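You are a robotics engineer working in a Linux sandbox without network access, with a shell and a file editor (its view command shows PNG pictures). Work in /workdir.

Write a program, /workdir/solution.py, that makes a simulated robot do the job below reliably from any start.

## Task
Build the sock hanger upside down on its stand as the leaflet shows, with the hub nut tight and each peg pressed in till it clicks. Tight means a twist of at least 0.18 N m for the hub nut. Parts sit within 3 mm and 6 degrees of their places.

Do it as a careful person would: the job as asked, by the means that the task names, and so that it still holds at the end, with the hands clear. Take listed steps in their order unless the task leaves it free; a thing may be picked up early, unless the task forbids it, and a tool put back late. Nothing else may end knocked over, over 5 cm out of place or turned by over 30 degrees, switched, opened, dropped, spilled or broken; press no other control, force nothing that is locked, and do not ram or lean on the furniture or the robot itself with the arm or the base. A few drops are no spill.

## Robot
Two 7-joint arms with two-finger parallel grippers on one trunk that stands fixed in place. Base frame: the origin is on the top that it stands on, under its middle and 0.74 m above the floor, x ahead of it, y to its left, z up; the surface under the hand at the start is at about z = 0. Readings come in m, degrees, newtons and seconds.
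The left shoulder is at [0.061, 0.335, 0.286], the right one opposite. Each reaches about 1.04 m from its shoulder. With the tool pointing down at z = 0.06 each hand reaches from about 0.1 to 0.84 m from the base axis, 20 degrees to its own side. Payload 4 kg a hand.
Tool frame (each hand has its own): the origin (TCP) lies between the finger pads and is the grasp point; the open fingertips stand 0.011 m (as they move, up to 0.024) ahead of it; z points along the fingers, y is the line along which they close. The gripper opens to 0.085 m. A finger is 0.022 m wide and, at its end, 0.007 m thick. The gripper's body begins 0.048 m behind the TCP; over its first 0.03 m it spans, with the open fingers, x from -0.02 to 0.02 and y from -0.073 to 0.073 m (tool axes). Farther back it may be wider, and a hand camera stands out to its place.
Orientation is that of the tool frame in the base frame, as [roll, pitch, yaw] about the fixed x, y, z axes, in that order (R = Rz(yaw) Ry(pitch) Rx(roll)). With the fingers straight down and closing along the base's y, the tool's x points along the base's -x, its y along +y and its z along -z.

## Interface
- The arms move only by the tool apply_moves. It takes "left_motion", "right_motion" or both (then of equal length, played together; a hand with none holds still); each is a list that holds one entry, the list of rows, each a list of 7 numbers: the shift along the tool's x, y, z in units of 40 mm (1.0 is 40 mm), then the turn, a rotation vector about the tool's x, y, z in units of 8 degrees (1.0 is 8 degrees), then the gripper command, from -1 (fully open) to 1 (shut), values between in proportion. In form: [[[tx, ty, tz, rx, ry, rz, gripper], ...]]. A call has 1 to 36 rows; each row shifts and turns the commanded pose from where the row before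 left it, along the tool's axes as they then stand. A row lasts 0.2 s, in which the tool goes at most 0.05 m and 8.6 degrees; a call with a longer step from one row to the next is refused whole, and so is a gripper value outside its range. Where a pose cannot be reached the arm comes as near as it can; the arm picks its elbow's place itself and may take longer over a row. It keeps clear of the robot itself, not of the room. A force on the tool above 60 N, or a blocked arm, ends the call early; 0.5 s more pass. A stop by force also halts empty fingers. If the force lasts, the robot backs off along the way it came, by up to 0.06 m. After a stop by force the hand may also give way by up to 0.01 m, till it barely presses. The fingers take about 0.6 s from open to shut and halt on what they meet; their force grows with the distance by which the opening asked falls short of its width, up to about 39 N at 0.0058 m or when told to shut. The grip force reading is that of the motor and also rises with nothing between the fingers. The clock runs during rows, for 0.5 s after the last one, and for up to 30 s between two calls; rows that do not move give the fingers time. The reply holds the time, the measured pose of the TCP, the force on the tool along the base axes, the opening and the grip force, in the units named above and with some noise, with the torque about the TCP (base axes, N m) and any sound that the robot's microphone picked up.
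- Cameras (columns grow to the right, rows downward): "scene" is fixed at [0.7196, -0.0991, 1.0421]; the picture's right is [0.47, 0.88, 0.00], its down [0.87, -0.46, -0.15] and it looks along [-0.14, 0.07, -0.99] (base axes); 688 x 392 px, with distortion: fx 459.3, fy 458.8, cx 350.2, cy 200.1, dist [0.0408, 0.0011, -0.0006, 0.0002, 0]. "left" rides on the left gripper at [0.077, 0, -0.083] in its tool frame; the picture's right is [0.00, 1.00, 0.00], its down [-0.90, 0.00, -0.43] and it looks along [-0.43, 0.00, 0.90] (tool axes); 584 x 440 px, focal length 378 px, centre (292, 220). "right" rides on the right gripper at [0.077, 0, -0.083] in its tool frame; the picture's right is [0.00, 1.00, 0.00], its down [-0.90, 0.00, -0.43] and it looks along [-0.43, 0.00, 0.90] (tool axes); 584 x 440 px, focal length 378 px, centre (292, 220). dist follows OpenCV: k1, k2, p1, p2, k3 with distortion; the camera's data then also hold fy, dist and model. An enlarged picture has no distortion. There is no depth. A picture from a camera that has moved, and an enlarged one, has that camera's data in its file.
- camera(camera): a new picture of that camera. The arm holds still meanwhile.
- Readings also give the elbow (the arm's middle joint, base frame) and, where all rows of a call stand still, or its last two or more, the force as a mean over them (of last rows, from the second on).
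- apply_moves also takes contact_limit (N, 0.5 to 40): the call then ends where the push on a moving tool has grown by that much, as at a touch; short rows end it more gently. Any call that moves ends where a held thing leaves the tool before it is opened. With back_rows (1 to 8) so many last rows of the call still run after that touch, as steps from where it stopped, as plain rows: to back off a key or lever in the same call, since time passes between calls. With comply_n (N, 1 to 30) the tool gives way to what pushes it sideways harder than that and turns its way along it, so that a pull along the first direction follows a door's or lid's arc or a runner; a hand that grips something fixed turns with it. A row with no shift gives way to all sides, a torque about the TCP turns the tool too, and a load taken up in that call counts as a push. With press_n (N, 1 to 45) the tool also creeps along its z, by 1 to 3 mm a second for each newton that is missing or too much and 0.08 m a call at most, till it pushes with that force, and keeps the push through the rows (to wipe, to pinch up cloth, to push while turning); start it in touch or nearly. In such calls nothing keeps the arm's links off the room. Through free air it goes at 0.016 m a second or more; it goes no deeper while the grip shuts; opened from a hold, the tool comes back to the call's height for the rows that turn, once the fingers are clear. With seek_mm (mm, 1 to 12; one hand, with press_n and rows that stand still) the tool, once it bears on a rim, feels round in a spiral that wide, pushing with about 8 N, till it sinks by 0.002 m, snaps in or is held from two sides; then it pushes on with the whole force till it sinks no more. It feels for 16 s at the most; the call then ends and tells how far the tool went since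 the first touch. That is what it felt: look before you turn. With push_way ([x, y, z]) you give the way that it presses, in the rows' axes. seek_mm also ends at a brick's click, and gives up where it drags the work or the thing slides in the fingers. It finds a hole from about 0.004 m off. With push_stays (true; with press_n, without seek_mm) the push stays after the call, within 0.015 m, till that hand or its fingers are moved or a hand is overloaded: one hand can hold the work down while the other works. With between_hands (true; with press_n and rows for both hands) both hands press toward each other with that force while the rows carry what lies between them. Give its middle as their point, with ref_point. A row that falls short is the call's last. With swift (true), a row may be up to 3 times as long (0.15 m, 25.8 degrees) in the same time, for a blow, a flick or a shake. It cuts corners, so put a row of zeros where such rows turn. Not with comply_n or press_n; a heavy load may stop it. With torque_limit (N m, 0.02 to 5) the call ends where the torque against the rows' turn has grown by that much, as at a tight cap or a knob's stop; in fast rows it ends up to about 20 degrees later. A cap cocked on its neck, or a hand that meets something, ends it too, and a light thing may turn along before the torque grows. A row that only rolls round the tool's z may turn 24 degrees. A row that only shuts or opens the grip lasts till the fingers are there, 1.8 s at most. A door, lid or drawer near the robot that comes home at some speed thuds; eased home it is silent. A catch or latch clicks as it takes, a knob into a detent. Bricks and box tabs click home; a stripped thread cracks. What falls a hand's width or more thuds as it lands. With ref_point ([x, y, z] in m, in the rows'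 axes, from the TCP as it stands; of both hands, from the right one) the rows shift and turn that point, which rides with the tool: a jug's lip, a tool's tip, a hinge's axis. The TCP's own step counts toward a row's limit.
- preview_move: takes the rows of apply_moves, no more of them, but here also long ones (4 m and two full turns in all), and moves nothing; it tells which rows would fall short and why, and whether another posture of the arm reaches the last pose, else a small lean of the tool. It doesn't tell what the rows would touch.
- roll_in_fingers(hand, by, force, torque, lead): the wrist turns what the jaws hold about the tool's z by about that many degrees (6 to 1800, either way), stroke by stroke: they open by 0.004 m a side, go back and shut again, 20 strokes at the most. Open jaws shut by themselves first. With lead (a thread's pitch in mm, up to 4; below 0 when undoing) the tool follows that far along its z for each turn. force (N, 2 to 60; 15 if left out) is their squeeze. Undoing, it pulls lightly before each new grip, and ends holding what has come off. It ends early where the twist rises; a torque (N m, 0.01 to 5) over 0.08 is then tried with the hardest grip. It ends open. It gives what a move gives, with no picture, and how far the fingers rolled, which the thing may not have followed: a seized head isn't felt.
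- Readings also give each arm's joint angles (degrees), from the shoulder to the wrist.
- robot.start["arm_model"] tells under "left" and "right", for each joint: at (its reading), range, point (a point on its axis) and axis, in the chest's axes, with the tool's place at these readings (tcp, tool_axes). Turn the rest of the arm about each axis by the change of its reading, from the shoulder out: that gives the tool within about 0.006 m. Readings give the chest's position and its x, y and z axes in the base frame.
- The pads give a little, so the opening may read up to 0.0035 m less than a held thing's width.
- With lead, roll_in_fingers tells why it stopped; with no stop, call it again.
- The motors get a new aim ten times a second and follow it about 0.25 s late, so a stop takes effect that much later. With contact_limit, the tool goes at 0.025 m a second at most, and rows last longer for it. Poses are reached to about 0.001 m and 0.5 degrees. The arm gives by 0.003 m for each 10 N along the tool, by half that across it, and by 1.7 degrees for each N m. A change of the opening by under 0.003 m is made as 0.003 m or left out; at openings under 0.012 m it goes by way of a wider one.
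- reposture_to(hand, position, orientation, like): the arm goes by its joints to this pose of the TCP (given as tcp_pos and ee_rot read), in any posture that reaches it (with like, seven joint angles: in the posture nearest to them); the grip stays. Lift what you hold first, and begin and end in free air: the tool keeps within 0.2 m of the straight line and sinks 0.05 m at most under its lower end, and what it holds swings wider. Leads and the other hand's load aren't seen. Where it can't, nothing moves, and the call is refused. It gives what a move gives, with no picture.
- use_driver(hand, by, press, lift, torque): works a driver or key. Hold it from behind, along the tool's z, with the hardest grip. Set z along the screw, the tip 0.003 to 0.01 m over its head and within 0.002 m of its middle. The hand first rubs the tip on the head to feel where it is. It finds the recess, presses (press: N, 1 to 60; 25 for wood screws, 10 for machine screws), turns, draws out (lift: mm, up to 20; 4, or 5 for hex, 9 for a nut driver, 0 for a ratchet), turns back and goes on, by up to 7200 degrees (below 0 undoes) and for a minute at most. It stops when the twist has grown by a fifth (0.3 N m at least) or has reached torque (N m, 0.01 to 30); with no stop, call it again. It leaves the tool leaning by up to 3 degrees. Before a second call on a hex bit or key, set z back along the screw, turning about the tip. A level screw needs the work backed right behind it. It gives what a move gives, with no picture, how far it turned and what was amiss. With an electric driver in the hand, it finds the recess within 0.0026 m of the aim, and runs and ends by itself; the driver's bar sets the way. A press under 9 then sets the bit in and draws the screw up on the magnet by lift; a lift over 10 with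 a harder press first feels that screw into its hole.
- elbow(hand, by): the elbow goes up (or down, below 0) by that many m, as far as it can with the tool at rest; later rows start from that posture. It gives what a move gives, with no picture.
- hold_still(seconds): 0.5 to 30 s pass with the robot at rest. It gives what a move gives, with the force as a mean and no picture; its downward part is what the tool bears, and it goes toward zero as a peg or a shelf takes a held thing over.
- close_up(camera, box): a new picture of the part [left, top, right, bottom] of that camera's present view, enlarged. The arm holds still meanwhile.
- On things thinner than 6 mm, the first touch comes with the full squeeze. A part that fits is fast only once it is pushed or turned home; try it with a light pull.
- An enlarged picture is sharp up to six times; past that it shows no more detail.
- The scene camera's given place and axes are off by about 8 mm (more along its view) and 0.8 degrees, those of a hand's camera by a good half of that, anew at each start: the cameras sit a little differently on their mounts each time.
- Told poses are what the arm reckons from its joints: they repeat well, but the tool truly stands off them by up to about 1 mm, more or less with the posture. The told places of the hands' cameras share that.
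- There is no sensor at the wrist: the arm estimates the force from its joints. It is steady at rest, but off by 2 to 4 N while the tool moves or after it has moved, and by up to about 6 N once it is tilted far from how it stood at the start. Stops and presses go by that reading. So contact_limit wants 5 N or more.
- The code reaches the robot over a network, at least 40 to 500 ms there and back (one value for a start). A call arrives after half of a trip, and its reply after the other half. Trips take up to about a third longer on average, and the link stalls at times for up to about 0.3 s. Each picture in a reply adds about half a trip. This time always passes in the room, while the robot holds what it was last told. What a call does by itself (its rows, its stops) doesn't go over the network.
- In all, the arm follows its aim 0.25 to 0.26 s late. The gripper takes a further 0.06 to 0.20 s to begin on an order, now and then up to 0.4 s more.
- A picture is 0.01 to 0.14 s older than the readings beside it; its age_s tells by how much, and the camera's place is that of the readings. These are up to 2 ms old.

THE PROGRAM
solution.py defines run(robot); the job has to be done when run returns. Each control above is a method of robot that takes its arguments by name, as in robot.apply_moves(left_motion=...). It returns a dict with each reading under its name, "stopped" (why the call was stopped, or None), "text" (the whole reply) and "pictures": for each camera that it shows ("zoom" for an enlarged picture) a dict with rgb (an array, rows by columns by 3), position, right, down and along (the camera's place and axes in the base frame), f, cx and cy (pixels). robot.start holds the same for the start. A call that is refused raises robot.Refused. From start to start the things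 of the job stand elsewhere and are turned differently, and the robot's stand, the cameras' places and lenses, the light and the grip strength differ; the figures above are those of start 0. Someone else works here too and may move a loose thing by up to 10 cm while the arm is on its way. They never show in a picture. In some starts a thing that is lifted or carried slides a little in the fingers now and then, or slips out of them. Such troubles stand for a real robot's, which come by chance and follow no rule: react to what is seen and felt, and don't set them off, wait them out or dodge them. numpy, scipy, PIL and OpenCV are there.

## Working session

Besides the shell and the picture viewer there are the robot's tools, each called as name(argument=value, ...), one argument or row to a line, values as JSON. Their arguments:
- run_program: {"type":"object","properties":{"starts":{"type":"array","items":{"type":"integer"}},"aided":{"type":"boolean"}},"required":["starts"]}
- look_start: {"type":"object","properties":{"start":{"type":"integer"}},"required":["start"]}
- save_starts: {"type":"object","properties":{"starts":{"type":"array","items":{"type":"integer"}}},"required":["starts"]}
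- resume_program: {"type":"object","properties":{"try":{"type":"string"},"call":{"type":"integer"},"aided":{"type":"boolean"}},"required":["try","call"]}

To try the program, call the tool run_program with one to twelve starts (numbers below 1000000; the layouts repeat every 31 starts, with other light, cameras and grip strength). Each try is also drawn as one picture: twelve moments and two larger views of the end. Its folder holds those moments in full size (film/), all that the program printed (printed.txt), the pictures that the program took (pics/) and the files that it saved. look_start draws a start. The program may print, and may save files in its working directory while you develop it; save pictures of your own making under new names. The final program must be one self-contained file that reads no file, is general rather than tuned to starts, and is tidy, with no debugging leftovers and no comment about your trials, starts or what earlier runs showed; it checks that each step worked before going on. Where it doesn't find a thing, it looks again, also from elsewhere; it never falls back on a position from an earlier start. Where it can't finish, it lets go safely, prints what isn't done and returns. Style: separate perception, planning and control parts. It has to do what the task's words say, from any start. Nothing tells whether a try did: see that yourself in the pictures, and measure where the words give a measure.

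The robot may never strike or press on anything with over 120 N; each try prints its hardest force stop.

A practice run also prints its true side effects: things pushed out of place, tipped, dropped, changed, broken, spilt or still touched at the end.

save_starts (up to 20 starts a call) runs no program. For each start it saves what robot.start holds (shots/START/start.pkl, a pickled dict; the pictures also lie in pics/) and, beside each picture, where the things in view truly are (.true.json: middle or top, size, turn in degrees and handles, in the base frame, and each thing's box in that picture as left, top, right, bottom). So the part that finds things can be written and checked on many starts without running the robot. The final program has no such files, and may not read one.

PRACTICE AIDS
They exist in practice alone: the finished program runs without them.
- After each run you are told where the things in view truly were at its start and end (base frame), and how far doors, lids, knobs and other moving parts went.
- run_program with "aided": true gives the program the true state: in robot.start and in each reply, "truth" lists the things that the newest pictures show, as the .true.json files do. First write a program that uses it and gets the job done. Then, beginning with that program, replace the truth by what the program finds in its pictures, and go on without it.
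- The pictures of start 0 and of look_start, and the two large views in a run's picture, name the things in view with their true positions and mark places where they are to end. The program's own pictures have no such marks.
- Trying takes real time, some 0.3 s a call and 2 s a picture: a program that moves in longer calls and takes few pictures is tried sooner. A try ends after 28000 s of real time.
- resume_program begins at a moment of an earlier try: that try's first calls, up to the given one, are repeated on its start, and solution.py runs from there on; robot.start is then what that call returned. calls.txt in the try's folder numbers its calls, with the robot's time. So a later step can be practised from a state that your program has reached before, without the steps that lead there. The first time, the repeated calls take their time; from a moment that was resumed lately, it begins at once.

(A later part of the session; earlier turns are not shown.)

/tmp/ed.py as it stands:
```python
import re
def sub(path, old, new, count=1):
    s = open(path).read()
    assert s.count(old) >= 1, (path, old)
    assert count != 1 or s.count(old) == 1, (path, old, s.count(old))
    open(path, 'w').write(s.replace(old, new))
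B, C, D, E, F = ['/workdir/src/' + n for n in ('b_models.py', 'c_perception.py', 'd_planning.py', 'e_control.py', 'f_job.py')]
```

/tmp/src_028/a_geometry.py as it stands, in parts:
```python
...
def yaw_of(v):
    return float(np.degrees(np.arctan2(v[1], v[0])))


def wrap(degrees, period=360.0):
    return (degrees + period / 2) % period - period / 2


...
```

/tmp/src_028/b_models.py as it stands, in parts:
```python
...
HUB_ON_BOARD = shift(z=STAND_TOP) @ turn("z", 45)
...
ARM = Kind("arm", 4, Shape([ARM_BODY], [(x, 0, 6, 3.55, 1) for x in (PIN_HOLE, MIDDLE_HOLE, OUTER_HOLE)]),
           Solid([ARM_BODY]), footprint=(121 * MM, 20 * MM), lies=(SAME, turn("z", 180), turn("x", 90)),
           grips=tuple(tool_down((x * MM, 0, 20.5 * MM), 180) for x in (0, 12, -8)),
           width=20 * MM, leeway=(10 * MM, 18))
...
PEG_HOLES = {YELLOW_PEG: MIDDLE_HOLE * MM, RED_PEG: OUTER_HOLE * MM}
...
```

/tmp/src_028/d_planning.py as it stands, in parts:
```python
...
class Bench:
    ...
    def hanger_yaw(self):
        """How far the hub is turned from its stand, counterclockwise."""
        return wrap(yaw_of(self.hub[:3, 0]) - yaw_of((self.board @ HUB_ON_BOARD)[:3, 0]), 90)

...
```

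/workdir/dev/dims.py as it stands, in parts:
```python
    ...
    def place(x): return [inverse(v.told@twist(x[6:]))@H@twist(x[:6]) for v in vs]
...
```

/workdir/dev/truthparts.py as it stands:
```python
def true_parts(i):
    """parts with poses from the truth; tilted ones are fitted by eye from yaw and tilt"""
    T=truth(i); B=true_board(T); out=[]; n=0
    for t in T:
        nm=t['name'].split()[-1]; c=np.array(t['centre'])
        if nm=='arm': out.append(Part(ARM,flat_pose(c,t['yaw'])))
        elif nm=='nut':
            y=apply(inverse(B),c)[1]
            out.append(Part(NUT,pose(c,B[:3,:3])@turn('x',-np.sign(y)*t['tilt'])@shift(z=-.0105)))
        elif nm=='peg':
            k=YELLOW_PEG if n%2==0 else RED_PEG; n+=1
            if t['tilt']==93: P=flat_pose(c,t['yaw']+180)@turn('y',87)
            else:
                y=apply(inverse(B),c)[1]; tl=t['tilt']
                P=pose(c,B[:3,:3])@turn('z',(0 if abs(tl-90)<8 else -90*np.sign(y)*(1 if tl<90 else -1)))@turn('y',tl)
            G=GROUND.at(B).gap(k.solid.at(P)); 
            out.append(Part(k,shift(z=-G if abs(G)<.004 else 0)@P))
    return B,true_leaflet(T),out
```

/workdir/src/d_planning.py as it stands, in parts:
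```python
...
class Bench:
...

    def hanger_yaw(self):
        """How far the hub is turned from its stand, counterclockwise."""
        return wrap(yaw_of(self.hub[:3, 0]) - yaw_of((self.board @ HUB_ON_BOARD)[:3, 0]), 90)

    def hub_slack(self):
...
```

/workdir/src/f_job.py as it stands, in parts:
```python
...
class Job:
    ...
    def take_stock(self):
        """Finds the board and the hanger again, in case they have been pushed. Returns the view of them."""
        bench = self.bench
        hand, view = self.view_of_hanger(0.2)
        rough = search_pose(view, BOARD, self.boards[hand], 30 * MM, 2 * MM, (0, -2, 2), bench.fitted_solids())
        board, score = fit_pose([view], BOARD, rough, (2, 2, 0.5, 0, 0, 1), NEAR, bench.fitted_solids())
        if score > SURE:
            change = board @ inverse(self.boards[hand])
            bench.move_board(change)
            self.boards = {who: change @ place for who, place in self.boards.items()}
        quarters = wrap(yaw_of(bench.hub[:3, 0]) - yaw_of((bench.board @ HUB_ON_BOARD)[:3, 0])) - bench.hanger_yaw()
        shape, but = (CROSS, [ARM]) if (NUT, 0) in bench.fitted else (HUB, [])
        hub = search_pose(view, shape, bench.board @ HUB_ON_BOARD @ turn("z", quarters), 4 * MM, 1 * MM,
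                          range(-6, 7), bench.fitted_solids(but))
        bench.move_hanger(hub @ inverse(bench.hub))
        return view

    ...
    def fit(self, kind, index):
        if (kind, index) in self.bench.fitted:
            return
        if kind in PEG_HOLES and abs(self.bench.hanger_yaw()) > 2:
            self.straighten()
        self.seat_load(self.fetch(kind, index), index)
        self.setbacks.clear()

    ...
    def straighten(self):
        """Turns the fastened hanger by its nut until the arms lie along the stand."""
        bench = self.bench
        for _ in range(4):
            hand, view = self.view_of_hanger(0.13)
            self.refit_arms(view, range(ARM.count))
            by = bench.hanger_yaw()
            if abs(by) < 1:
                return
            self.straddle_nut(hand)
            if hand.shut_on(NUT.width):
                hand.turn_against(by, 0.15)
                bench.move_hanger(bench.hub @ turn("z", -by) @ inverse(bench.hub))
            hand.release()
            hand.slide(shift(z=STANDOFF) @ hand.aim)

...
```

View /workdir/pics/m.png

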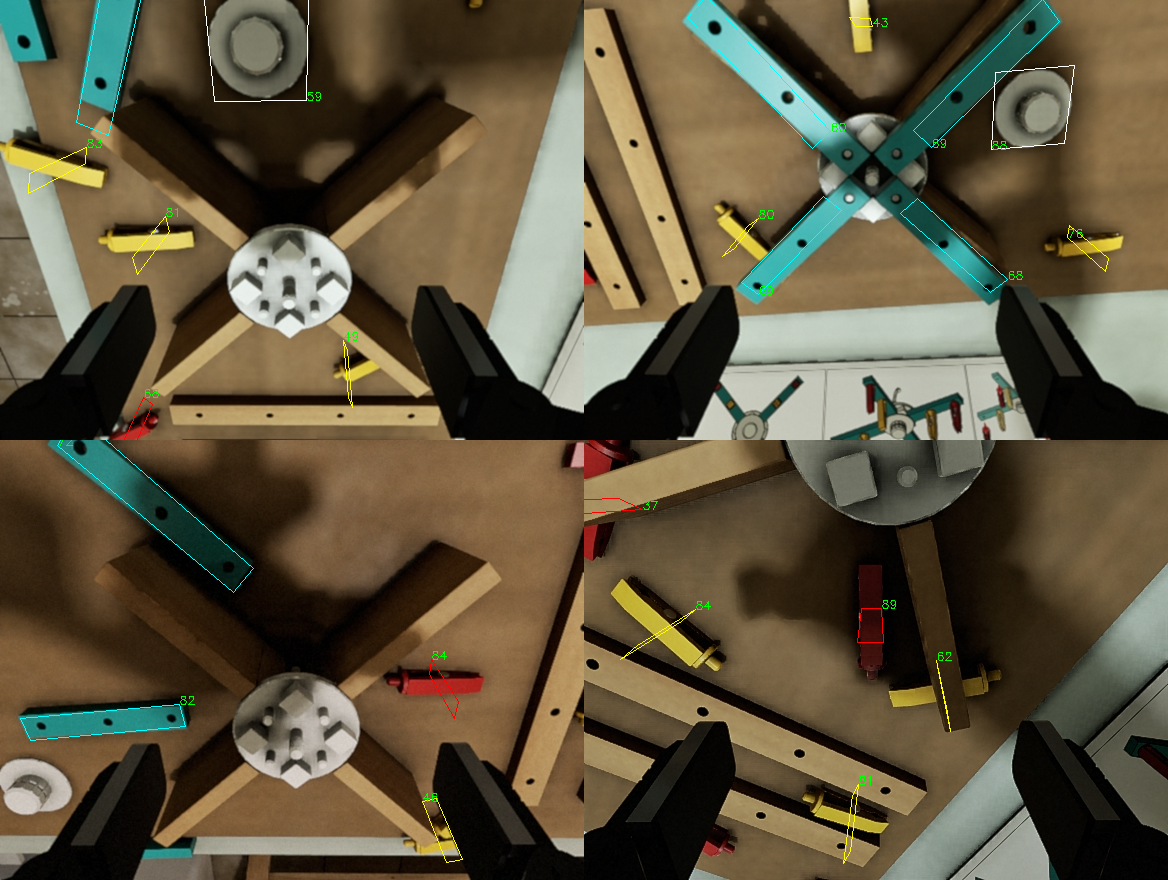

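run_program(
  starts=[107,111,112,125,126,127,128,129,130,131,132,133],
)

```text
start 107: the program ran to its end; ended at 1069 s after 502 calls; force stops 0; side effects: none; picture: runs/028_start107/film.png
truly, at the start (base frame, m): hanger arm middle [0.626, -0.218, 0.018], turned -87.0 degrees; hanger arm middle [0.399, -0.201, 0.018], turned -142.0 degrees; hanger arm middle [0.48, -0.195, 0.018], turned -93.0 degrees; hanger arm middle [0.346, -0.29, 0.018], turned -9.0 degrees; swivel peg middle [0.653, 0.05, 0.019], turned 98.0 degrees; swivel peg middle [0.698, 0.209, 0.008], turned -6.0 degrees; swivel peg middle [0.667, 0.132, 0.019], turned -141.0 degrees; swivel peg middle [0.415, 0.106, 0.019], turned 149.0 degrees; swivel peg middle [0.407, -0.084, 0.019], turned -128.0 degrees; swivel peg middle [0.496, 0.322, 0.019], turned -177.0 degrees; swivel peg middle [0.551, 0.084, 0.019], turned -99.0 degrees; swivel peg middle [0.37, 0.304, 0.019], turned -128.0 degrees; hub nut middle [0.668, -0.084, 0.023], turned -160.0 degrees; sock hanger leaflet middle [0.176, 0.033, 0.133], turned 85.0 degrees; hanger hub middle [0.505, -0.01, 0.055], turned 135.0 degrees; hanger work board middle [0.505, -0.01, 0.038], turned 90.0 degrees
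truly, at the end (base frame, m): hanger arm middle [0.454, 0.041, 0.082], turned 136.0 degrees; hanger arm middle [0.454, -0.061, 0.082], turned -135.0 degrees; hanger arm middle [0.555, -0.06, 0.082], turned -45.0 degrees; hanger arm middle [0.555, 0.041, 0.082], turned 45.0 degrees; swivel peg middle [0.552, 0.038, 0.113], turned 45.0 degrees; swivel peg middle [0.589, -0.093, 0.113], turned -45.0 degrees; swivel peg middle [0.553, -0.058, 0.113], turned 135.0 degrees; swivel peg middle [0.421, 0.073, 0.113], turned 135.0 degrees; swivel peg middle [0.457, 0.038, 0.113], turned 136.0 degrees; swivel peg middle [0.422, -0.094, 0.113], turned 45.0 degrees; swivel peg middle [0.458, -0.057, 0.113], turned -135.0 degrees; swivel peg middle [0.589, 0.074, 0.113], turned -134.0 degrees; hub nut middle [0.505, -0.01, 0.098], turned 122.0 degrees
[98 216s] Fitted arm 1 of 4.
[116 252s] Fitted arm 2 of 4.
[136 283s] Fitted arm 3 of 4.
[157 318s] Fitted arm 4 of 4.
[180 399s] Fitted hub nut 1 of 1.
[197 522s] The hub nut is tight.
[266 658s] Fitted yellow peg 1 of 4.
[296 717s] Fitted yellow peg 2 of 4.
[326 764s] Fitted yellow peg 3 of 4.
[359 822s] Fitted yellow peg 4 of 4.
[390 885s] Fitted red peg 1 of 4.
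[420 935s] Fitted red peg 2 of 4.
[450 987s] Fitted red peg 3 of 4.
[482 1038s] Fitted red peg 4 of 4.
[502 1069s] The sock hanger is built.
calls 502, t 1069, cpu 166

start 111: the program ran to its end; ended at 1234 s after 539 calls; force stops 0; side effects: none; picture: runs/028_start111/film.png
truly, at the start (base frame, m): hanger arm middle [0.625, -0.122, 0.018], turned 8.0 degrees; hanger arm middle [0.47, -0.023, 0.018], turned -168.0 degrees; hanger arm middle [0.37, -0.025, 0.018], turned -98.0 degrees; hanger arm middle [0.514, -0.123, 0.018], turned 96.0 degrees; swivel peg middle [0.419, 0.146, 0.019], turned -53.0 degrees; swivel peg middle [0.579, 0.246, 0.019], turned -14.0 degrees; swivel peg middle [0.686, 0.306, 0.015], turned -3.0 degrees; swivel peg middle [0.571, 0.382, 0.019], turned -32.0 degrees; swivel peg middle [0.506, 0.229, 0.019], turned -100.0 degrees; swivel peg middle [0.52, 0.436, 0.019], turned 154.0 degrees; swivel peg middle [0.432, 0.311, 0.019], turned -179.0 degrees; swivel peg middle [0.363, 0.398, 0.019], turned 159.0 degrees; hub nut middle [0.651, 0.23, 0.023], turned -167.0 degrees; sock hanger leaflet middle [0.21, -0.041, 0.133], turned 88.0 degrees; hanger hub middle [0.505, 0.09, 0.055], turned 135.0 degrees; hanger work board middle [0.505, 0.09, 0.038], turned 90.0 degrees
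truly, at the end (base frame, m): hanger arm middle [0.457, 0.037, 0.082], turned -132.0 degrees; hanger arm middle [0.553, 0.142, 0.082], turned 47.0 degrees; hanger arm middle [0.558, 0.042, 0.082], turned -42.0 degrees; hanger arm middle [0.452, 0.139, 0.082], turned 137.0 degrees; swivel peg middle [0.455, 0.136, 0.113], turned 137.0 degrees; swivel peg middle [0.592, 0.011, 0.113], turned 138.0 degrees; swivel peg middle [0.459, 0.04, 0.113], turned -131.0 degrees; swivel peg middle [0.418, 0.171, 0.113], turned 138.0 degrees; swivel peg middle [0.555, 0.045, 0.113], turned 139.0 degrees; swivel peg middle [0.426, 0.003, 0.113], turned -132.0 degrees; swivel peg middle [0.551, 0.14, 0.113], turned -131.0 degrees; swivel peg middle [0.585, 0.176, 0.113], turned -133.0 degrees; hub nut middle [0.504, 0.09, 0.098], turned 98.0 degrees; hanger hub middle [0.504, 0.09, 0.055], turned 137.0 degrees
[25 70s] Trying again: the yellow peg has moved.
[43 122s] Trying again: the red peg slipped out of the left hand.
[98 237s] Fitted arm 1 of 4.
[118 272s] Fitted arm 2 of 4.
[138 312s] Fitted arm 3 of 4.
[156 358s] Fitted arm 4 of 4.
[180 451s] Fitted hub nut 1 of 1.
[196 574s] The hub nut is tight.
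[246 680s] Fitted yellow peg 1 of 4.
[275 734s] Fitted yellow peg 2 of 4.
[288 764s] Trying again: the yellow peg slipped out of the left hand.
[292 767s] Trying again: no loose yellow peg lies where one was expected.
[303 798s] Trying again: the yellow peg had to be drawn clear first.
[334 855s] Fitted yellow peg 3 of 4.
[345 877s] Trying again: the yellow peg had to be drawn clear first.
[356 897s] Trying again: the yellow peg needs another grip.
[390 966s] Fitted yellow peg 4 of 4.
[435 1037s] Fitted red peg 1 of 4.
[466 1096s] Fitted red peg 2 of 4.
[499 1157s] Fitted red peg 3 of 4.
[528 1211s] Fitted red peg 4 of 4.
[539 1234s] The sock hanger is built.
calls 539, t 1234, cpu 186

start 112: the program ran to its end; ended at 1039 s after 520 calls; force stops 0; side effects: none; picture: runs/028_start112/film.png
truly, at the start (base frame, m): hanger arm middle [0.575, -0.244, 0.018], turned -88.0 degrees; hanger arm middle [0.381, -0.079, 0.018], turned -146.0 degrees; hanger arm middle [0.488, -0.274, 0.018], turned 31.0 degrees; hanger arm middle [0.343, -0.287, 0.018], turned -48.0 degrees; swivel peg middle [0.622, 0.126, 0.019], turned -6.0 degrees; swivel peg middle [0.611, 0.211, 0.019], turned -18.0 degrees; swivel peg middle [0.684, 0.18, 0.015], turned 3.0 degrees; swivel peg middle [0.609, -0.009, 0.019], turned 7.0 degrees; swivel peg middle [0.382, 0.202, 0.019], turned -171.0 degrees; swivel peg middle [0.497, 0.27, 0.019], turned 177.0 degrees; swivel peg middle [0.702, 0.094, 0.007], turned -77.0 degrees; swivel peg middle [0.384, 0.292, 0.019], turned 119.0 degrees; hub nut middle [0.677, -0.186, 0.021], turned 138.0 degrees; hanger hub middle [0.505, -0.01, 0.055], turned 135.0 degrees; sock hanger leaflet middle [0.188, 0.019, 0.133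], turned 88.0 degrees; hanger work board middle [0.505, -0.01, 0.038], turned 90.0 degrees
truly, at the end (base frame, m): hanger arm middle [0.456, -0.063, 0.082], turned -133.0 degrees; hanger arm middle [0.454, 0.039, 0.082], turned 137.0 degrees; hanger arm middle [0.558, -0.06, 0.082], turned -43.0 degrees; hanger arm middle [0.555, 0.041, 0.082], turned 47.0 degrees; swivel peg middle [0.457, 0.036, 0.113], turned 138.0 degrees; swivel peg middle [0.592, -0.092, 0.113], turned 137.0 degrees; swivel peg middle [0.459, -0.06, 0.113], turned 47.0 degrees; swivel peg middle [0.424, -0.097, 0.113], turned -134.0 degrees; swivel peg middle [0.556, -0.058, 0.113], turned 137.0 degrees; swivel peg middle [0.421, 0.071, 0.113], turned 136.0 degrees; swivel peg middle [0.553, 0.039, 0.113], turned 47.0 degrees; swivel peg middle [0.588, 0.075, 0.113], turned 47.0 degrees; hub nut middle [0.506, -0.011, 0.098], turned 59.0 degrees
[56 112s] Fitted arm 1 of 4.
[77 142s] Fitted arm 2 of 4.
[98 175s] Fitted arm 3 of 4.
[117 210s] Fitted arm 4 of 4.
[122 216s] Trying again: no loose hub nut lies where one was expected.
[138 246s] Trying again: the hub nut needs another grip.
[162 324s] Fitted hub nut 1 of 1.
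[199 500s] The hub nut is tight.
[251 584s] Fitted yellow peg 1 of 4.
[283 638s] Fitted yellow peg 2 of 4.
[293 653s] Trying again: the yellow peg needs another grip.
[327 714s] Fitted yellow peg 3 of 4.
[360 770s] Fitted yellow peg 4 of 4.
[392 818s] Fitted red peg 1 of 4.
[421 876s] Fitted red peg 2 of 4.
[431 893s] Trying again: the red peg needs another grip.
[467 960s] Fitted red peg 3 of 4.
[500 1010s] Fitted red peg 4 of 4.
[520 1039s] The sock hanger is built.
calls 520, t 1039, cpu 128

start 125: the program ran to its end; ended at 1306 s after 507 calls; force stops 0; side effects: none; picture: runs/028_start125/film.png
truly, at the start (base frame, m): hanger arm middle [0.613, -0.28, 0.018], turned -46.0 degrees; hanger arm middle [0.54, -0.194, 0.018], turned -174.0 degrees; hanger arm middle [0.487, -0.315, 0.018], turned 85.0 degrees; hanger arm middle [0.349, -0.193, 0.018], turned -79.0 degrees; swivel peg middle [0.654, 0.303, 0.019], turned -166.0 degrees; swivel peg middle [0.525, 0.213, 0.019], turned 2.0 degrees; swivel peg middle [0.625, -0.067, 0.019], turned -111.0 degrees; swivel peg middle [0.539, 0.068, 0.019], turned 19.0 degrees; swivel peg middle [0.436, 0.116, 0.019], turned -23.0 degrees; swivel peg middle [0.427, 0.31, 0.019], turned -117.0 degrees; swivel peg middle [0.541, 0.139, 0.019], turned -11.0 degrees; swivel peg middle [0.305, 0.272, 0.007], turned -56.0 degrees; hub nut middle [0.681, 0.149, 0.019], turned 6.0 degrees; hanger hub middle [0.505, -0.01, 0.055], turned 135.0 degrees; sock hanger leaflet middle [0.206, -0.04, 0.133], turned 88.0 degrees; hanger work board middle [0.505, -0.01, 0.038], turned 90.0 degrees
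truly, at the end (base frame, m): hanger arm middle [0.555, 0.04, 0.082], turned 46.0 degrees; hanger arm middle [0.454, 0.039, 0.082], turned 136.0 degrees; hanger arm middle [0.455, -0.062, 0.082], turned -135.0 degrees; hanger arm middle [0.556, -0.061, 0.082], turned -45.0 degrees; swivel peg middle [0.554, -0.059, 0.113], turned 136.0 degrees; swivel peg middle [0.589, 0.074, 0.113], turned 46.0 degrees; swivel peg middle [0.457, -0.06, 0.113], turned -136.0 degrees; swivel peg middle [0.421, 0.071, 0.113], turned 136.0 degrees; swivel peg middle [0.553, 0.037, 0.113], turned 46.0 degrees; swivel peg middle [0.589, -0.094, 0.113], turned 136.0 degrees; swivel peg middle [0.456, 0.037, 0.113], turned 137.0 degrees; swivel peg middle [0.422, -0.095, 0.113], turned -135.0 degrees; hub nut middle [0.505, -0.011, 0.098], turned -89.0 degrees
[82 231s] Fitted arm 1 of 4.
[87 245s] Trying again: the arm has moved.
[105 288s] Fitted arm 2 of 4.
[125 328s] Fitted arm 3 of 4.
[147 373s] Fitted arm 4 of 4.
[161 406s] Trying again: the hub nut needs another grip.
[185 502s] Fitted hub nut 1 of 1.
[203 630s] The hub nut is tight.
[266 791s] Fitted yellow peg 1 of 4.
[299 859s] Fitted yellow peg 2 of 4.
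[328 929s] Fitted yellow peg 3 of 4.
[359 992s] Fitted yellow peg 4 of 4.
[371 1018s] Trying again: the red peg needs another grip.
[404 1084s] Fitted red peg 1 of 4.
[435 1153s] Fitted red peg 2 of 4.
[465 1218s] Fitted red peg 3 of 4.
[496 1280s] Fitted red peg 4 of 4.
[507 1306s] The sock hanger is built.
calls 507, t 1306, cpu 189

start 126: the program ran to its end; ended at 1017 s after 491 calls; force stops 0; side effects: none; picture: runs/028_start126/film.png
truly, at the start (base frame, m): hanger arm middle [0.691, -0.117, 0.018], turned 112.0 degrees; hanger arm middle [0.6, -0.071, 0.018], turned 51.0 degrees; hanger arm middle [0.714, 0.003, 0.018], turned -13.0 degrees; hanger arm middle [0.615, -0.181, 0.018], turned 163.0 degrees; swivel peg middle [0.269, 0.016, 0.019], turned -43.0 degrees; swivel peg middle [0.373, 0.305, 0.019], turned -139.0 degrees; swivel peg middle [0.427, 0.03, 0.019], turned -32.0 degrees; swivel peg middle [0.364, 0.062, 0.019], turned -151.0 degrees; swivel peg middle [0.523, 0.135, 0.019], turned -12.0 degrees; swivel peg middle [0.307, 0.205, 0.019], turned -178.0 degrees; swivel peg middle [0.437, 0.133, 0.019], turned -3.0 degrees; swivel peg middle [0.154, 0.052, 0.007], turned 72.0 degrees; hub nut middle [0.608, 0.103, 0.023], turned 146.0 degrees; sock hanger leaflet middle [0.351, -0.282, 0.133], turned 128.0 degrees; hanger hub middle [0.506, -0.003, 0.055], turned -180.0 degrees; hanger work board middle [0.506, -0.003, 0.038], turned 135.0 degrees
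truly, at the end (base frame, m): hanger arm middle [0.576, -0.004, 0.082], turned 0.0 degrees; hanger arm middle [0.434, -0.005, 0.082], turned -179.0 degrees; hanger arm middle [0.505, 0.068, 0.082], turned 90.0 degrees; hanger arm middle [0.506, -0.075, 0.082], turned -89.0 degrees; swivel peg middle [0.505, 0.064, 0.113], turned -89.0 degrees; swivel peg middle [0.505, 0.114, 0.113], turned 91.0 degrees; swivel peg middle [0.506, -0.071, 0.113], turned 90.0 degrees; swivel peg middle [0.388, -0.006, 0.113], turned -179.0 degrees; swivel peg middle [0.437, -0.004, 0.113], turned -179.0 degrees; swivel peg middle [0.507, -0.122, 0.113], turned -89.0 degrees; swivel peg middle [0.573, -0.004, 0.113], turned -179.0 degrees; swivel peg middle [0.623, -0.004, 0.113], turned -178.0 degrees; hub nut middle [0.505, -0.004, 0.098], turned 42.0 degrees; sock hanger leaflet middle [0.351, -0.282, 0.133], turned 128.0 degrees
[91 210s] Fitted arm 1 of 4.
[107 232s] Fitted arm 2 of 4.
[127 269s] Fitted arm 3 of 4.
[148 304s] Fitted arm 4 of 4.
[170 379s] Fitted hub nut 1 of 1.
[186 500s] The hub nut is tight.
[243 599s] Fitted yellow peg 1 of 4.
[274 658s] Fitted yellow peg 2 of 4.
[304 710s] Fitted yellow peg 3 of 4.
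[335 760s] Fitted yellow peg 4 of 4.
[367 814s] Fitted red peg 1 of 4.
[380 836s] Trying again: the red peg needs another grip.
[418 897s] Fitted red peg 2 of 4.
[449 950s] Fitted red peg 3 of 4.
[479 995s] Fitted red peg 4 of 4.
[491 1017s] The sock hanger is built.
calls 491, t 1017, cpu 141

start 127: the program ran to its end; ended at 957 s after 453 calls; force stops 0; side effects: none; picture: runs/028_start127/film.png
truly, at the start (base frame, m): hanger arm middle [0.609, -0.171, 0.018], turned -92.0 degrees; hanger arm middle [0.665, -0.145, 0.018], turned 106.0 degrees; hanger arm middle [0.489, -0.186, 0.018], turned -142.0 degrees; hanger arm middle [0.376, -0.194, 0.018], turned 115.0 degrees; swivel peg middle [0.607, 0.293, 0.019], turned 145.0 degrees; swivel peg middle [0.556, 0.299, 0.019], turned -32.0 degrees; swivel peg middle [0.564, 0.139, 0.019], turned -178.0 degrees; swivel peg middle [0.352, 0.158, 0.019], turned 90.0 degrees; swivel peg middle [0.638, 0.234, 0.019], turned 102.0 degrees; swivel peg middle [0.483, 0.276, 0.019], turned -176.0 degrees; swivel peg middle [0.609, 0.084, 0.019], turned 125.0 degrees; swivel peg middle [0.373, 0.305, 0.019], turned -126.0 degrees; hub nut middle [0.622, -0.282, 0.023], turned 176.0 degrees; sock hanger leaflet middle [0.194, 0.063, 0.133], turned 93.0 degrees; hanger hub middle [0.505, -0.01, 0.055], turned 135.0 degrees; hanger work board middle [0.505, -0.01, 0.038], turned 90.0 degrees
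truly, at the end (base frame, m): hanger arm middle [0.454, 0.04, 0.082], turned 135.0 degrees; hanger arm middle [0.453, -0.061, 0.082], turned -135.0 degrees; hanger arm middle [0.555, 0.04, 0.082], turned 45.0 degrees; hanger arm middle [0.555, -0.06, 0.082], turned -44.0 degrees; swivel peg middle [0.456, -0.058, 0.113], turned 45.0 degrees; swivel peg middle [0.42, -0.094, 0.113], turned 45.0 degrees; swivel peg middle [0.552, -0.058, 0.113], turned 135.0 degrees; swivel peg middle [0.421, 0.072, 0.113], turned 136.0 degrees; swivel peg middle [0.456, 0.038, 0.113], turned 135.0 degrees; swivel peg middle [0.588, -0.092, 0.113], turned 136.0 degrees; swivel peg middle [0.552, 0.038, 0.113], turned 45.0 degrees; swivel peg middle [0.587, 0.074, 0.113], turned 46.0 degrees; hub nut middle [0.504, -0.01, 0.098], turned 157.0 degrees
[85 180s] Fitted arm 1 of 4.
[101 216s] Fitted arm 2 of 4.
[123 255s] Fitted arm 3 of 4.
[143 288s] Fitted arm 4 of 4.
[165 367s] Fitted hub nut 1 of 1.
[182 493s] The hub nut is tight.
[232 584s] Fitted yellow peg 1 of 4.
[260 632s] Fitted yellow peg 2 of 4.
[292 689s] Fitted yellow peg 3 of 4.
[323 742s] Fitted yellow peg 4 of 4.
[351 792s] Fitted red peg 1 of 4.
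[379 837s] Fitted red peg 2 of 4.
[409 887s] Fitted red peg 3 of 4.
[441 936s] Fitted red peg 4 of 4.
[453 957s] The sock hanger is built.
calls 453, t 957, cpu 107

start 128: the program ran to its end; ended at 991 s after 549 calls; force stops 0; side effects: none; picture: runs/028_start128/film.png
truly, at the start (base frame, m): hanger arm middle [0.551, -0.165, 0.018], turned 96.0 degrees; hanger arm middle [0.645, -0.255, 0.018], turned 88.0 degrees; hanger arm middle [0.474, -0.263, 0.018], turned -103.0 degrees; hanger arm middle [0.358, -0.145, 0.018], turned -98.0 degrees; swivel peg middle [0.621, 0.067, 0.019], turned -129.0 degrees; swivel peg middle [0.511, 0.125, 0.019], turned -156.0 degrees; swivel peg middle [0.681, 0.284, 0.016], turned -1.0 degrees; swivel peg middle [0.391, 0.142, 0.019], turned -168.0 degrees; swivel peg middle [0.567, 0.274, 0.019], turned 176.0 degrees; swivel peg middle [0.348, 0.24, 0.019], turned 64.0 degrees; swivel peg middle [0.408, -0.037, 0.019], turned -75.0 degrees; swivel peg middle [0.421, 0.307, 0.019], turned -54.0 degrees; hub nut middle [0.679, -0.124, 0.02], turned 34.0 degrees; hanger hub middle [0.505, -0.01, 0.055], turned 135.0 degrees; hanger work board middle [0.505, -0.01, 0.038], turned 90.0 degrees; sock hanger leaflet middle [0.177, -0.013, 0.133], turned 93.0 degrees
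truly, at the end (base frame, m): hanger arm middle [0.454, 0.04, 0.082], turned 135.0 degrees; hanger arm middle [0.454, -0.062, 0.082], turned -135.0 degrees; hanger arm middle [0.556, -0.062, 0.082], turned -44.0 degrees; hanger arm middle [0.556, 0.039, 0.082], turned 45.0 degrees; swivel peg middle [0.554, -0.059, 0.113], turned 136.0 degrees; swivel peg middle [0.421, 0.073, 0.113], turned 135.0 degrees; swivel peg middle [0.554, 0.037, 0.113], turned 46.0 degrees; swivel peg middle [0.422, -0.095, 0.113], turned -135.0 degrees; swivel peg middle [0.458, -0.059, 0.113], turned -134.0 degrees; swivel peg middle [0.589, 0.072, 0.113], turned 45.0 degrees; swivel peg middle [0.458, 0.036, 0.113], turned 135.0 degrees; swivel peg middle [0.59, -0.094, 0.113], turned 135.0 degrees; hub nut middle [0.505, -0.011, 0.098], turned 25.0 degrees
[75 134s] Fitted arm 1 of 4.
[91 154s] Fitted arm 2 of 4.
[109 174s] Fitted arm 3 of 4.
[131 210s] Fitted arm 4 of 4.
[145 228s] Trying again: the hub nut needs another grip.
[169 302s] Fitted hub nut 1 of 1.
[188 431s] The hub nut is tight.
[225 511s] Trying again: the yellow peg needs another grip.
[256 557s] Fitted yellow peg 1 of 4.
[291 607s] Fitted yellow peg 2 of 4.
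[320 654s] Fitted yellow peg 3 of 4.
[332 670s] Trying again: the yellow peg slipped out of the left hand.
[366 722s] Fitted yellow peg 4 of 4.
[399 770s] Fitted red peg 1 of 4.
[430 825s] Fitted red peg 2 of 4.
[460 866s] Fitted red peg 3 of 4.
[472 883s] Trying again: the red peg slipped out of the right hand.
[487 910s] Trying again: the red peg had to be drawn clear first.
[517 951s] Fitted red peg 4 of 4.
[549 991s] The sock hanger is built.
calls 549, t 991, cpu 137

start 129: the program ran to its end; ended at 1101 s after 546 calls; force stops 0; side effects: none; picture: runs/028_start129/film.png
truly, at the start (base frame, m): hanger arm middle [0.616, -0.299, 0.018], turned -125.0 degrees; hanger arm middle [0.646, -0.121, 0.018], turned -84.0 degrees; hanger arm middle [0.43, -0.299, 0.018], turned -89.0 degrees; hanger arm middle [0.491, -0.137, 0.018], turned 74.0 degrees; swivel peg middle [0.355, 0.17, 0.019], turned 85.0 degrees; swivel peg middle [0.61, 0.267, 0.019], turned -166.0 degrees; swivel peg middle [0.651, 0.147, 0.019], turned -64.0 degrees; swivel peg middle [0.49, 0.203, 0.019], turned 11.0 degrees; swivel peg middle [0.581, 0.113, 0.019], turned -40.0 degrees; swivel peg middle [0.315, 0.255, 0.007], turned 134.0 degrees; swivel peg middle [0.422, -0.065, 0.019], turned -130.0 degrees; swivel peg middle [0.514, 0.275, 0.019], turned 166.0 degrees; hub nut middle [0.408, 0.113, 0.023], turned -173.0 degrees; hanger hub middle [0.505, -0.01, 0.055], turned 135.0 degrees; hanger work board middle [0.505, -0.01, 0.038], turned 90.0 degrees; sock hanger leaflet middle [0.192, -0.031, 0.133], turned 96.0 degrees
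truly, at the end (base frame, m): hanger arm middle [0.554, -0.062, 0.082], turned -45.0 degrees; hanger arm middle [0.453, -0.059, 0.082], turned -137.0 degrees; hanger arm middle [0.556, 0.039, 0.082], turned 44.0 degrees; hanger arm middle [0.455, 0.041, 0.082], turned 134.0 degrees; swivel peg middle [0.552, -0.059, 0.113], turned 135.0 degrees; swivel peg middle [0.42, -0.091, 0.113], turned -137.0 degrees; swivel peg middle [0.458, 0.039, 0.113], turned 133.0 degrees; swivel peg middle [0.424, 0.075, 0.113], turned 134.0 degrees; swivel peg middle [0.554, 0.036, 0.113], turned 44.0 degrees; swivel peg middle [0.589, 0.071, 0.113], turned 45.0 degrees; swivel peg middle [0.456, -0.057, 0.113], turned -137.0 degrees; swivel peg middle [0.587, -0.094, 0.113], turned 134.0 degrees; hub nut middle [0.505, -0.011, 0.098], turned 157.0 degrees
[91 192s] Fitted arm 1 of 4.
[110 225s] Fitted arm 2 of 4.
[129 249s] Fitted arm 3 of 4.
[148 277s] Fitted arm 4 of 4.
[171 361s] Fitted hub nut 1 of 1.
[189 482s] The hub nut is tight.
[242 568s] Fitted yellow peg 1 of 4.
[253 587s] Trying again: the yellow peg slipped out of the left hand.
[264 609s] Trying again: the fingers missed the yellow peg.
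[296 666s] Fitted yellow peg 2 of 4.
[326 713s] Fitted yellow peg 3 of 4.
[356 766s] Fitted yellow peg 4 of 4.
[368 788s] Trying again: the red peg needs another grip.
[400 846s] Fitted red peg 1 of 4.
[430 898s] Fitted red peg 2 of 4.
[444 921s] Trying again: the red peg needs another grip.
[476 982s] Fitted red peg 3 of 4.
[489 1002s] Trying again: the red peg needs another grip.
[527 1072s] Fitted red peg 4 of 4.
[546 1101s] The sock hanger is built.
calls 546, t 1101, cpu 170

start 130: the program ran to its end; ended at 1240 s after 541 calls; force stops 0; side effects: none; picture: runs/028_start130/film.png
truly, at the start (base frame, m): hanger arm middle [0.616, -0.274, 0.018], turned 130.0 degrees; hanger arm middle [0.595, -0.007, 0.018], turned -84.0 degrees; hanger arm middle [0.556, -0.13, 0.018], turned 6.0 degrees; hanger arm middle [0.455, -0.31, 0.018], turned 51.0 degrees; swivel peg middle [0.475, 0.146, 0.019], turned -15.0 degrees; swivel peg middle [0.565, 0.297, 0.019], turned -88.0 degrees; swivel peg middle [0.557, 0.143, 0.019], turned -10.0 degrees; swivel peg middle [0.699, 0.17, 0.008], turned 4.0 degrees; swivel peg middle [0.627, 0.218, 0.019], turned 17.0 degrees; swivel peg middle [0.348, 0.25, 0.019], turned -150.0 degrees; swivel peg middle [0.374, -0.07, 0.019], turned -97.0 degrees; swivel peg middle [0.41, 0.292, 0.019], turned 85.0 degrees; hub nut middle [0.676, -0.103, 0.021], turned -152.0 degrees; hanger hub middle [0.505, -0.01, 0.055], turned 135.0 degrees; hanger work board middle [0.505, -0.01, 0.038], turned 90.0 degrees; sock hanger leaflet middle [0.199, -0.038, 0.133], turned 88.0 degrees
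truly, at the end (base frame, m): hanger arm middle [0.555, -0.061, 0.082], turned -45.0 degrees; hanger arm middle [0.453, -0.061, 0.082], turned -135.0 degrees; hanger arm middle [0.454, 0.041, 0.082], turned 135.0 degrees; hanger arm middle [0.555, 0.039, 0.082], turned 44.0 degrees; swivel peg middle [0.553, 0.037, 0.113], turned -136.0 degrees; swivel peg middle [0.421, -0.093, 0.113], turned 45.0 degrees; swivel peg middle [0.457, -0.058, 0.113], turned -135.0 degrees; swivel peg middle [0.589, 0.072, 0.113], turned 45.0 degrees; swivel peg middle [0.553, -0.058, 0.113], turned 136.0 degrees; swivel peg middle [0.422, 0.074, 0.113], turned 134.0 degrees; swivel peg middle [0.457, 0.038, 0.113], turned 135.0 degrees; swivel peg middle [0.588, -0.093, 0.113], turned 135.0 degrees; hub nut middle [0.504, -0.01, 0.098], turned -142.0 degrees
[31 84s] Trying again: the yellow peg has moved.
[47 133s] Trying again: the yellow peg slipped out of the right hand.
[93 244s] Fitted arm 1 of 4.
[104 271s] Trying again: the arm needs another grip.
[127 315s] Fitted arm 2 of 4.
[146 347s] Fitted arm 3 of 4.
[167 382s] Fitted arm 4 of 4.
[179 402s] Trying again: the hub nut needs another grip.
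[202 486s] Fitted hub nut 1 of 1.
[219 620s] The hub nut is tight.
[279 746s] Fitted yellow peg 1 of 4.
[311 804s] Fitted yellow peg 2 of 4.
[325 830s] Trying again: the yellow peg needs another grip.
[359 889s] Fitted yellow peg 3 of 4.
[391 952s] Fitted yellow peg 4 of 4.
[420 1003s] Fitted red peg 1 of 4.
[433 1026s] Trying again: the red peg needs another grip.
[468 1108s] Fitted red peg 2 of 4.
[498 1163s] Fitted red peg 3 of 4.
[529 1216s] Fitted red peg 4 of 4.
[541 1239s] The sock hanger is built.
calls 541, t 1239, cpu 185

start 131: the program ran to its end; ended at 955 s after 471 calls; force stops 0; side effects: none; picture: runs/028_start131/film.png
truly, at the start (base frame, m): hanger arm middle [0.518, -0.114, 0.018], turned 162.0 degrees; hanger arm middle [0.563, -0.216, 0.018], turned 67.0 degrees; hanger arm middle [0.46, -0.219, 0.018], turned 90.0 degrees; hanger arm middle [0.658, -0.211, 0.018], turned -123.0 degrees; swivel peg middle [0.659, 0.221, 0.019], turned -28.0 degrees; swivel peg middle [0.635, 0.319, 0.019], turned 155.0 degrees; swivel peg middle [0.411, -0.006, 0.019], turned 48.0 degrees; swivel peg middle [0.549, 0.081, 0.019], turned -163.0 degrees; swivel peg middle [0.333, -0.089, 0.018], turned 170.0 degrees; swivel peg middle [0.392, 0.301, 0.019], turned 44.0 degrees; swivel peg middle [0.581, 0.317, 0.019], turned 54.0 degrees; swivel peg middle [0.487, 0.29, 0.019], turned 98.0 degrees; hub nut middle [0.681, -0.092, 0.019], turned 123.0 degrees; hanger hub middle [0.505, -0.01, 0.055], turned 135.0 degrees; sock hanger leaflet middle [0.21, -0.01, 0.133], turned 90.0 degrees; hanger work board middle [0.505, -0.01, 0.038], turned 90.0 degrees
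truly, at the end (base frame, m): hanger arm middle [0.453, 0.04, 0.082], turned 135.0 degrees; hanger arm middle [0.555, -0.06, 0.082], turned -44.0 degrees; hanger arm middle [0.453, -0.06, 0.082], turned -135.0 degrees; hanger arm middle [0.555, 0.04, 0.082], turned 45.0 degrees; swivel peg middle [0.456, -0.057, 0.113], turned -135.0 degrees; swivel peg middle [0.42, -0.093, 0.113], turned 44.0 degrees; swivel peg middle [0.456, 0.038, 0.113], turned 135.0 degrees; swivel peg middle [0.42, 0.073, 0.113], turned 135.0 degrees; swivel peg middle [0.553, 0.038, 0.113], turned 46.0 degrees; swivel peg middle [0.588, 0.074, 0.113], turned 45.0 degrees; swivel peg middle [0.553, -0.058, 0.113], turned 136.0 degrees; swivel peg middle [0.589, -0.092, 0.113], turned 135.0 degrees; hub nut middle [0.504, -0.01, 0.098], turned 32.0 degrees
[29 84s] Trying again: the red peg has moved.
[76 200s] Fitted arm 1 of 4.
[94 222s] Fitted arm 2 of 4.
[113 251s] Fitted arm 3 of 4.
[133 277s] Fitted arm 4 of 4.
[144 291s] Trying again: the hub nut needs another grip.
[168 369s] Fitted hub nut 1 of 1.
[186 498s] The hub nut is tight.
[246 615s] Fitted yellow peg 1 of 4.
[273 656s] Fitted yellow peg 2 of 4.
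[304 708s] Fitted yellow peg 3 of 4.
[333 753s] Fitted yellow peg 4 of 4.
[365 798s] Fitted red peg 1 of 4.
[396 845s] Fitted red peg 2 of 4.
[428 891s] Fitted red peg 3 of 4.
[460 937s] Fitted red peg 4 of 4.
[471 955s] The sock hanger is built.
calls 471, t 955, cpu 179

start 132: the program ran to its end; ended at 915 s after 472 calls; force stops 0; side effects: none; picture: runs/028_start132/film.png
truly, at the start (base frame, m): hanger arm middle [0.616, -0.209, 0.018], turned 45.0 degrees; hanger arm middle [0.501, -0.312, 0.018], turned 173.0 degrees; hanger arm middle [0.469, -0.141, 0.018], turned 95.0 degrees; hanger arm middle [0.392, -0.21, 0.018], turned -79.0 degrees; swivel peg middle [0.685, 0.163, 0.015], turned -5.0 degrees; swivel peg middle [0.312, 0.149, 0.008], turned -175.0 degrees; swivel peg middle [0.701, 0.274, 0.006], turned -39.0 degrees; swivel peg middle [0.548, 0.211, 0.019], turned 2.0 degrees; swivel peg middle [0.679, 0.076, 0.016], turned -1.0 degrees; swivel peg middle [0.51, 0.28, 0.019], turned -177.0 degrees; swivel peg middle [0.533, 0.134, 0.019], turned -33.0 degrees; swivel peg middle [0.488, 0.325, 0.019], turned -68.0 degrees; hub nut middle [0.663, -0.044, 0.023], turned 90.0 degrees; hanger hub middle [0.505, -0.01, 0.055], turned 135.0 degrees; hanger work board middle [0.505, -0.01, 0.038], turned 90.0 degrees; sock hanger leaflet middle [0.19, 0.01, 0.133], turned 93.0 degrees
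truly, at the end (base frame, m): hanger arm middle [0.453, 0.04, 0.082], turned 136.0 degrees; hanger arm middle [0.554, 0.04, 0.082], turned 45.0 degrees; hanger arm middle [0.554, -0.062, 0.082], turned -46.0 degrees; hanger arm middle [0.453, -0.061, 0.082], turned -135.0 degrees; swivel peg middle [0.457, -0.057, 0.113], turned -136.0 degrees; swivel peg middle [0.42, 0.071, 0.113], turned -44.0 degrees; swivel peg middle [0.552, 0.038, 0.113], turned 46.0 degrees; swivel peg middle [0.587, 0.073, 0.112], turned 46.0 degrees; swivel peg middle [0.552, -0.059, 0.113], turned 135.0 degrees; swivel peg middle [0.586, -0.095, 0.113], turned 134.0 degrees; swivel peg middle [0.456, 0.037, 0.113], turned 136.0 degrees; swivel peg middle [0.42, -0.094, 0.113], turned 44.0 degrees; hub nut middle [0.504, -0.01, 0.098], turned 22.0 degrees
[63 124s] Fitted arm 1 of 4.
[83 156s] Fitted arm 2 of 4.
[101 201s] Fitted arm 3 of 4.
[122 230s] Fitted arm 4 of 4.
[129 241s] Trying again: the hub nut has moved.
[133 248s] Trying again: no loose hub nut lies where one was expected.
[152 330s] Fitted hub nut 1 of 1.
[171 453s] The hub nut is tight.
[220 544s] Fitted yellow peg 1 of 4.
[251 591s] Fitted yellow peg 2 of 4.
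[284 641s] Fitted yellow peg 3 of 4.
[313 683s] Fitted yellow peg 4 of 4.
[345 733s] Fitted red peg 1 of 4.
[375 777s] Fitted red peg 2 of 4.
[407 823s] Fitted red peg 3 of 4.
[442 876s] Fitted red peg 4 of 4.
[472 915s] The sock hanger is built.
calls 472, t 915, cpu 115

start 133: the program ran to its end; ended at 1093 s after 527 calls; force stops 0; side effects: none; picture: runs/028_start133/film.png
truly, at the start (base frame, m): hanger arm middle [0.618, -0.117, 0.018], turned 101.0 degrees; hanger arm middle [0.401, -0.249, 0.018], turned -110.0 degrees; hanger arm middle [0.508, -0.147, 0.018], turned -74.0 degrees; hanger arm middle [0.383, -0.113, 0.018], turned 167.0 degrees; swivel peg middle [0.611, 0.141, 0.019], turned -147.0 degrees; swivel peg middle [0.646, 0.297, 0.019], turned 134.0 degrees; swivel peg middle [0.569, 0.273, 0.019], turned 159.0 degrees; swivel peg middle [0.564, -0.093, 0.019], turned -50.0 degrees; swivel peg middle [0.355, 0.226, 0.019], turned -98.0 degrees; swivel peg middle [0.489, 0.315, 0.019], turned 89.0 degrees; swivel peg middle [0.524, 0.27, 0.019], turned -21.0 degrees; swivel peg middle [0.405, 0.309, 0.019], turned -115.0 degrees; hub nut middle [0.642, 0.058, 0.023], turned 103.0 degrees; hanger hub middle [0.505, -0.01, 0.055], turned 135.0 degrees; hanger work board middle [0.505, -0.01, 0.038], turned 90.0 degrees; sock hanger leaflet middle [0.186, 0.04, 0.133], turned 86.0 degrees
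truly, at the end (base frame, m): hanger arm middle [0.555, -0.061, 0.082], turned -46.0 degrees; hanger arm middle [0.556, 0.039, 0.082], turned 44.0 degrees; hanger arm middle [0.454, -0.06, 0.082], turned -135.0 degrees; hanger arm middle [0.455, 0.041, 0.082], turned 135.0 degrees; swivel peg middle [0.553, -0.059, 0.113], turned 135.0 degrees; swivel peg middle [0.588, -0.095, 0.113], turned 134.0 degrees; swivel peg middle [0.555, 0.037, 0.113], turned -136.0 degrees; swivel peg middle [0.59, 0.071, 0.113], turned -137.0 degrees; swivel peg middle [0.456, -0.058, 0.113], turned -136.0 degrees; swivel peg middle [0.423, 0.074, 0.113], turned 135.0 degrees; swivel peg middle [0.458, 0.039, 0.113], turned 135.0 degrees; swivel peg middle [0.421, -0.093, 0.113], turned 45.0 degrees; hub nut middle [0.505, -0.01, 0.098], turned 2.0 degrees
[45 114s] Trying again: the red peg had to be drawn clear first.
[56 149s] Trying again: the red peg had to be drawn clear first.
[107 278s] Fitted arm 1 of 4.
[126 332s] Fitted arm 2 of 4.
[146 362s] Fitted arm 3 of 4.
[152 376s] Trying again: the arm has moved.
[173 408s] Fitted arm 4 of 4.
[196 491s] Fitted hub nut 1 of 1.
[214 611s] The hub nut is tight.
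[265 698s] Fitted yellow peg 1 of 4.
[301 753s] Fitted yellow peg 2 of 4.
[333 800s] Fitted yellow peg 3 of 4.
[363 852s] Fitted yellow peg 4 of 4.
[394 899s] Fitted red peg 1 of 4.
[424 943s] Fitted red peg 2 of 4.
[456 990s] Fitted red peg 3 of 4.
[487 1036s] Fitted red peg 4 of 4.
[527 1093s] The sock hanger is built.
calls 527, t 1093, cpu 205
```

```bash
cd /workdir; dev/tr 028_start111 528 540 150 | cut -c1-150 | grep -v "# [LR] mv" | tail -14; grep -n "calibrate ->\|straighten\|turn_against" runs/028_start111/trace.txt | cut -c1-220; echo; grep -n "calibrate ->\|straighten\|turn_against" runs/028_start112/trace.txt | cut -c1-220;  dev/tr 028_start112 505 521 150 | cut -c1-150 | grep -v "# [LR] mv" | tail -9
```

```text
534 1222.3 leaning_pegs (left, 3)
536 1226.6 # close_up left box=(107, 91, 477, 370)
536 1226.6 fit_pose -> (<552.2 143.0 81.6 y47.4 t0>, 0.6971)
536 1226.6 fit_standing_peg -> yellow<550.5 140.3 112.7 y44.1 t1> s0.80
536 1226.6 fit_standing_peg -> red<584.0 177.5 111.5 y51.7 t1> s0.81
536 1226.6 leaning_pegs -> ()
536 1226.6 straighten ()
538 1230.0 # camera left
538 1230.0 fit_pose -> (<451.3 140.0 81.7 y137.4 t0>, 0.5804)
538 1230.0 fit_pose -> (<455.2 36.9 81.7 y-131.6 t0>, 0.7704)
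538 1230.0 fit_pose -> (<557.6 42.9 81.6 y-41.8 t0>, 0.8505)
538 1230.0 fit_pose -> (<552.5 143.4 81.6 y46.9 t0>, 0.8901)
538 1230.0 check_the_pegs -> True
539 1233.6 PRINT The sock hanger is built.
18: 11   21.1  calibrate -> (<-0.8 -0.8 -6.3 y0.2 t0>, <504.2 90.7 -0.4 y90.0 t0>, <504.3 90.6 75.6 y135.0 t0>, 0.7305)
30: 20   40.8  calibrate -> (<-2.1 5.6 0.8 y-0.3 t0>, <504.9 88.8 -1.3 y89.9 t0>, <505.0 88.8 74.7 y135.0 t0>, 0.7351)
194: 75  186.6  turn_against -> False
484:193  571.5  turn_against -> True
493:196  574.3 straighten ()
510:205  588.3  turn_against -> False
947:390  966.1  straighten ()
963:399  980.7   turn_against -> False
1274:536 1226.6  straighten ()

18: 11   19.1  calibrate -> (<1.9 4.0 0.6 y0.4 t1>, <504.9 -10.9 0.1 y90.0 t0>, <504.9 -11.0 76.1 y135.0 t0>, 0.7545)
30: 20   35.8  calibrate -> (<-2.9 1.9 -5.2 y0.2 t1>, <505.9 -9.8 -0.3 y90.3 t0>, <505.7 -10.0 75.7 y135.3 t0>, 0.7731)
71: 35   68.2  turn_against -> False
421:185  469.8  turn_against -> False
439:196  497.8  turn_against -> True
448:199  500.1 straighten ()
466:208  512.5  turn_against -> False
1158:508 1022.9  straighten ()
1172:515 1031.9   turn_against -> False
514 1031.0 shut_on -> True
515 1031.9 turn_against -> False
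519 1035.5 # camera right
519 1035.5 fit_pose -> (<453.8 37.5 82.1 y137.1 t0>, 0.9508)
519 1035.5 fit_pose -> (<454.8 -63.4 82.1 y-132.7 t0>, 0.7008)
519 1035.5 fit_pose -> (<558.8 -60.8 82.1 y-42.2 t0>, 0.6525)
519 1035.5 fit_pose -> (<554.6 40.3 82.0 y47.0 t0>, 0.9515)
519 1035.5 check_the_pegs -> True
520 1038.7 PRINT The sock hanger is built.
```

```bash
cd /workdir; cat > /tmp/e8.py <<'EE'
exec(open('/tmp/ed.py').read())
sub(D,'''    def hanger_yaw(self):
        """How far the hub is turned from its stand, counterclockwise."""
        return wrap(yaw_of(self.hub[:3, 0]) - yaw_of((self.board @ HUB_ON_BOARD)[:3, 0]), 90)
''','''    def yaw_on_stand(self, place):
        """How far something is turned from the nearest wall of the stand, counterclockwise."""
        return wrap(yaw_of(place[:3, 0]) - yaw_of((self.board @ HUB_ON_BOARD)[:3, 0]), 90)

    def hub_yaw(self):
        return self.yaw_on_stand(self.hub)

    def arms_yaw(self):
        return float(np.mean([self.yaw_on_stand(self.fitted[ARM, index].pose) for index in range(ARM.count)]))
''')
sub(F,"if kind in PEG_HOLES and abs(self.bench.hanger_yaw()) > 2:","if kind in PEG_HOLES and abs(self.bench.arms_yaw()) > 2:")
sub(F,'''            by = bench.hanger_yaw()
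            if abs(by) < 1:''','''            by = bench.arms_yaw()
            if abs(by) < 0.7:''')
EE
python /tmp/e8.py; sed -i 's/hanger_yaw()/hub_yaw()/' src/*.py; grep -n "hub_yaw\|arms_yaw\|hanger_yaw" src/*.py dev/wrap.py dev/fake.py; cd dev; python lint.py; timeout 560 python fake.py 3 | grep -v '!!' | tail -18
```

```text
src/d_planning.py:53:    def hub_yaw(self):
src/d_planning.py:56:    def arms_yaw(self):
src/d_planning.py:61:        return self.hub_yaw() + HUB_PLAY
src/f_job.py:231:        quarters = wrap(yaw_of(bench.hub[:3, 0]) - yaw_of((bench.board @ HUB_ON_BOARD)[:3, 0])) - bench.hub_yaw()
src/f_job.py:564:        if kind in PEG_HOLES and abs(self.bench.arms_yaw()) > 2:
src/f_job.py:775:            bench.move_hanger(bench.hub @ turn("z", HUB_PLAY - bench.hub_yaw()) @ inverse(bench.hub))
src/f_job.py:791:            by = bench.arms_yaw()
unused top ['run']
unused def run
unused local start_nut {'_index'}
long []
[0 0s] ==== start 3
[81 160s] Fitted arm 1 of 4.
[97 180s] Fitted arm 2 of 4.
[114 208s] Fitted arm 3 of 4.
[131 232s] Fitted arm 4 of 4.
[150 295s] Fitted hub nut 1 of 1.
[166 391s] The hub nut is tight.
[224 501s] Fitted yellow peg 1 of 4.
[250 558s] Fitted yellow peg 2 of 4.
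[276 604s] Fitted yellow peg 3 of 4.
[301 647s] Fitted yellow peg 4 of 4.
[327 693s] Fitted red peg 1 of 4.
[352 735s] Fitted red peg 2 of 4.
[378 782s] Fitted red peg 3 of 4.
[404 830s] Fitted red peg 4 of 4.
[415 850s] The sock hanger is built.
calls 415, t 850, cpu 125
[415 850s] calls 415 t 850 cpu 95 pics 111 seated 13
```

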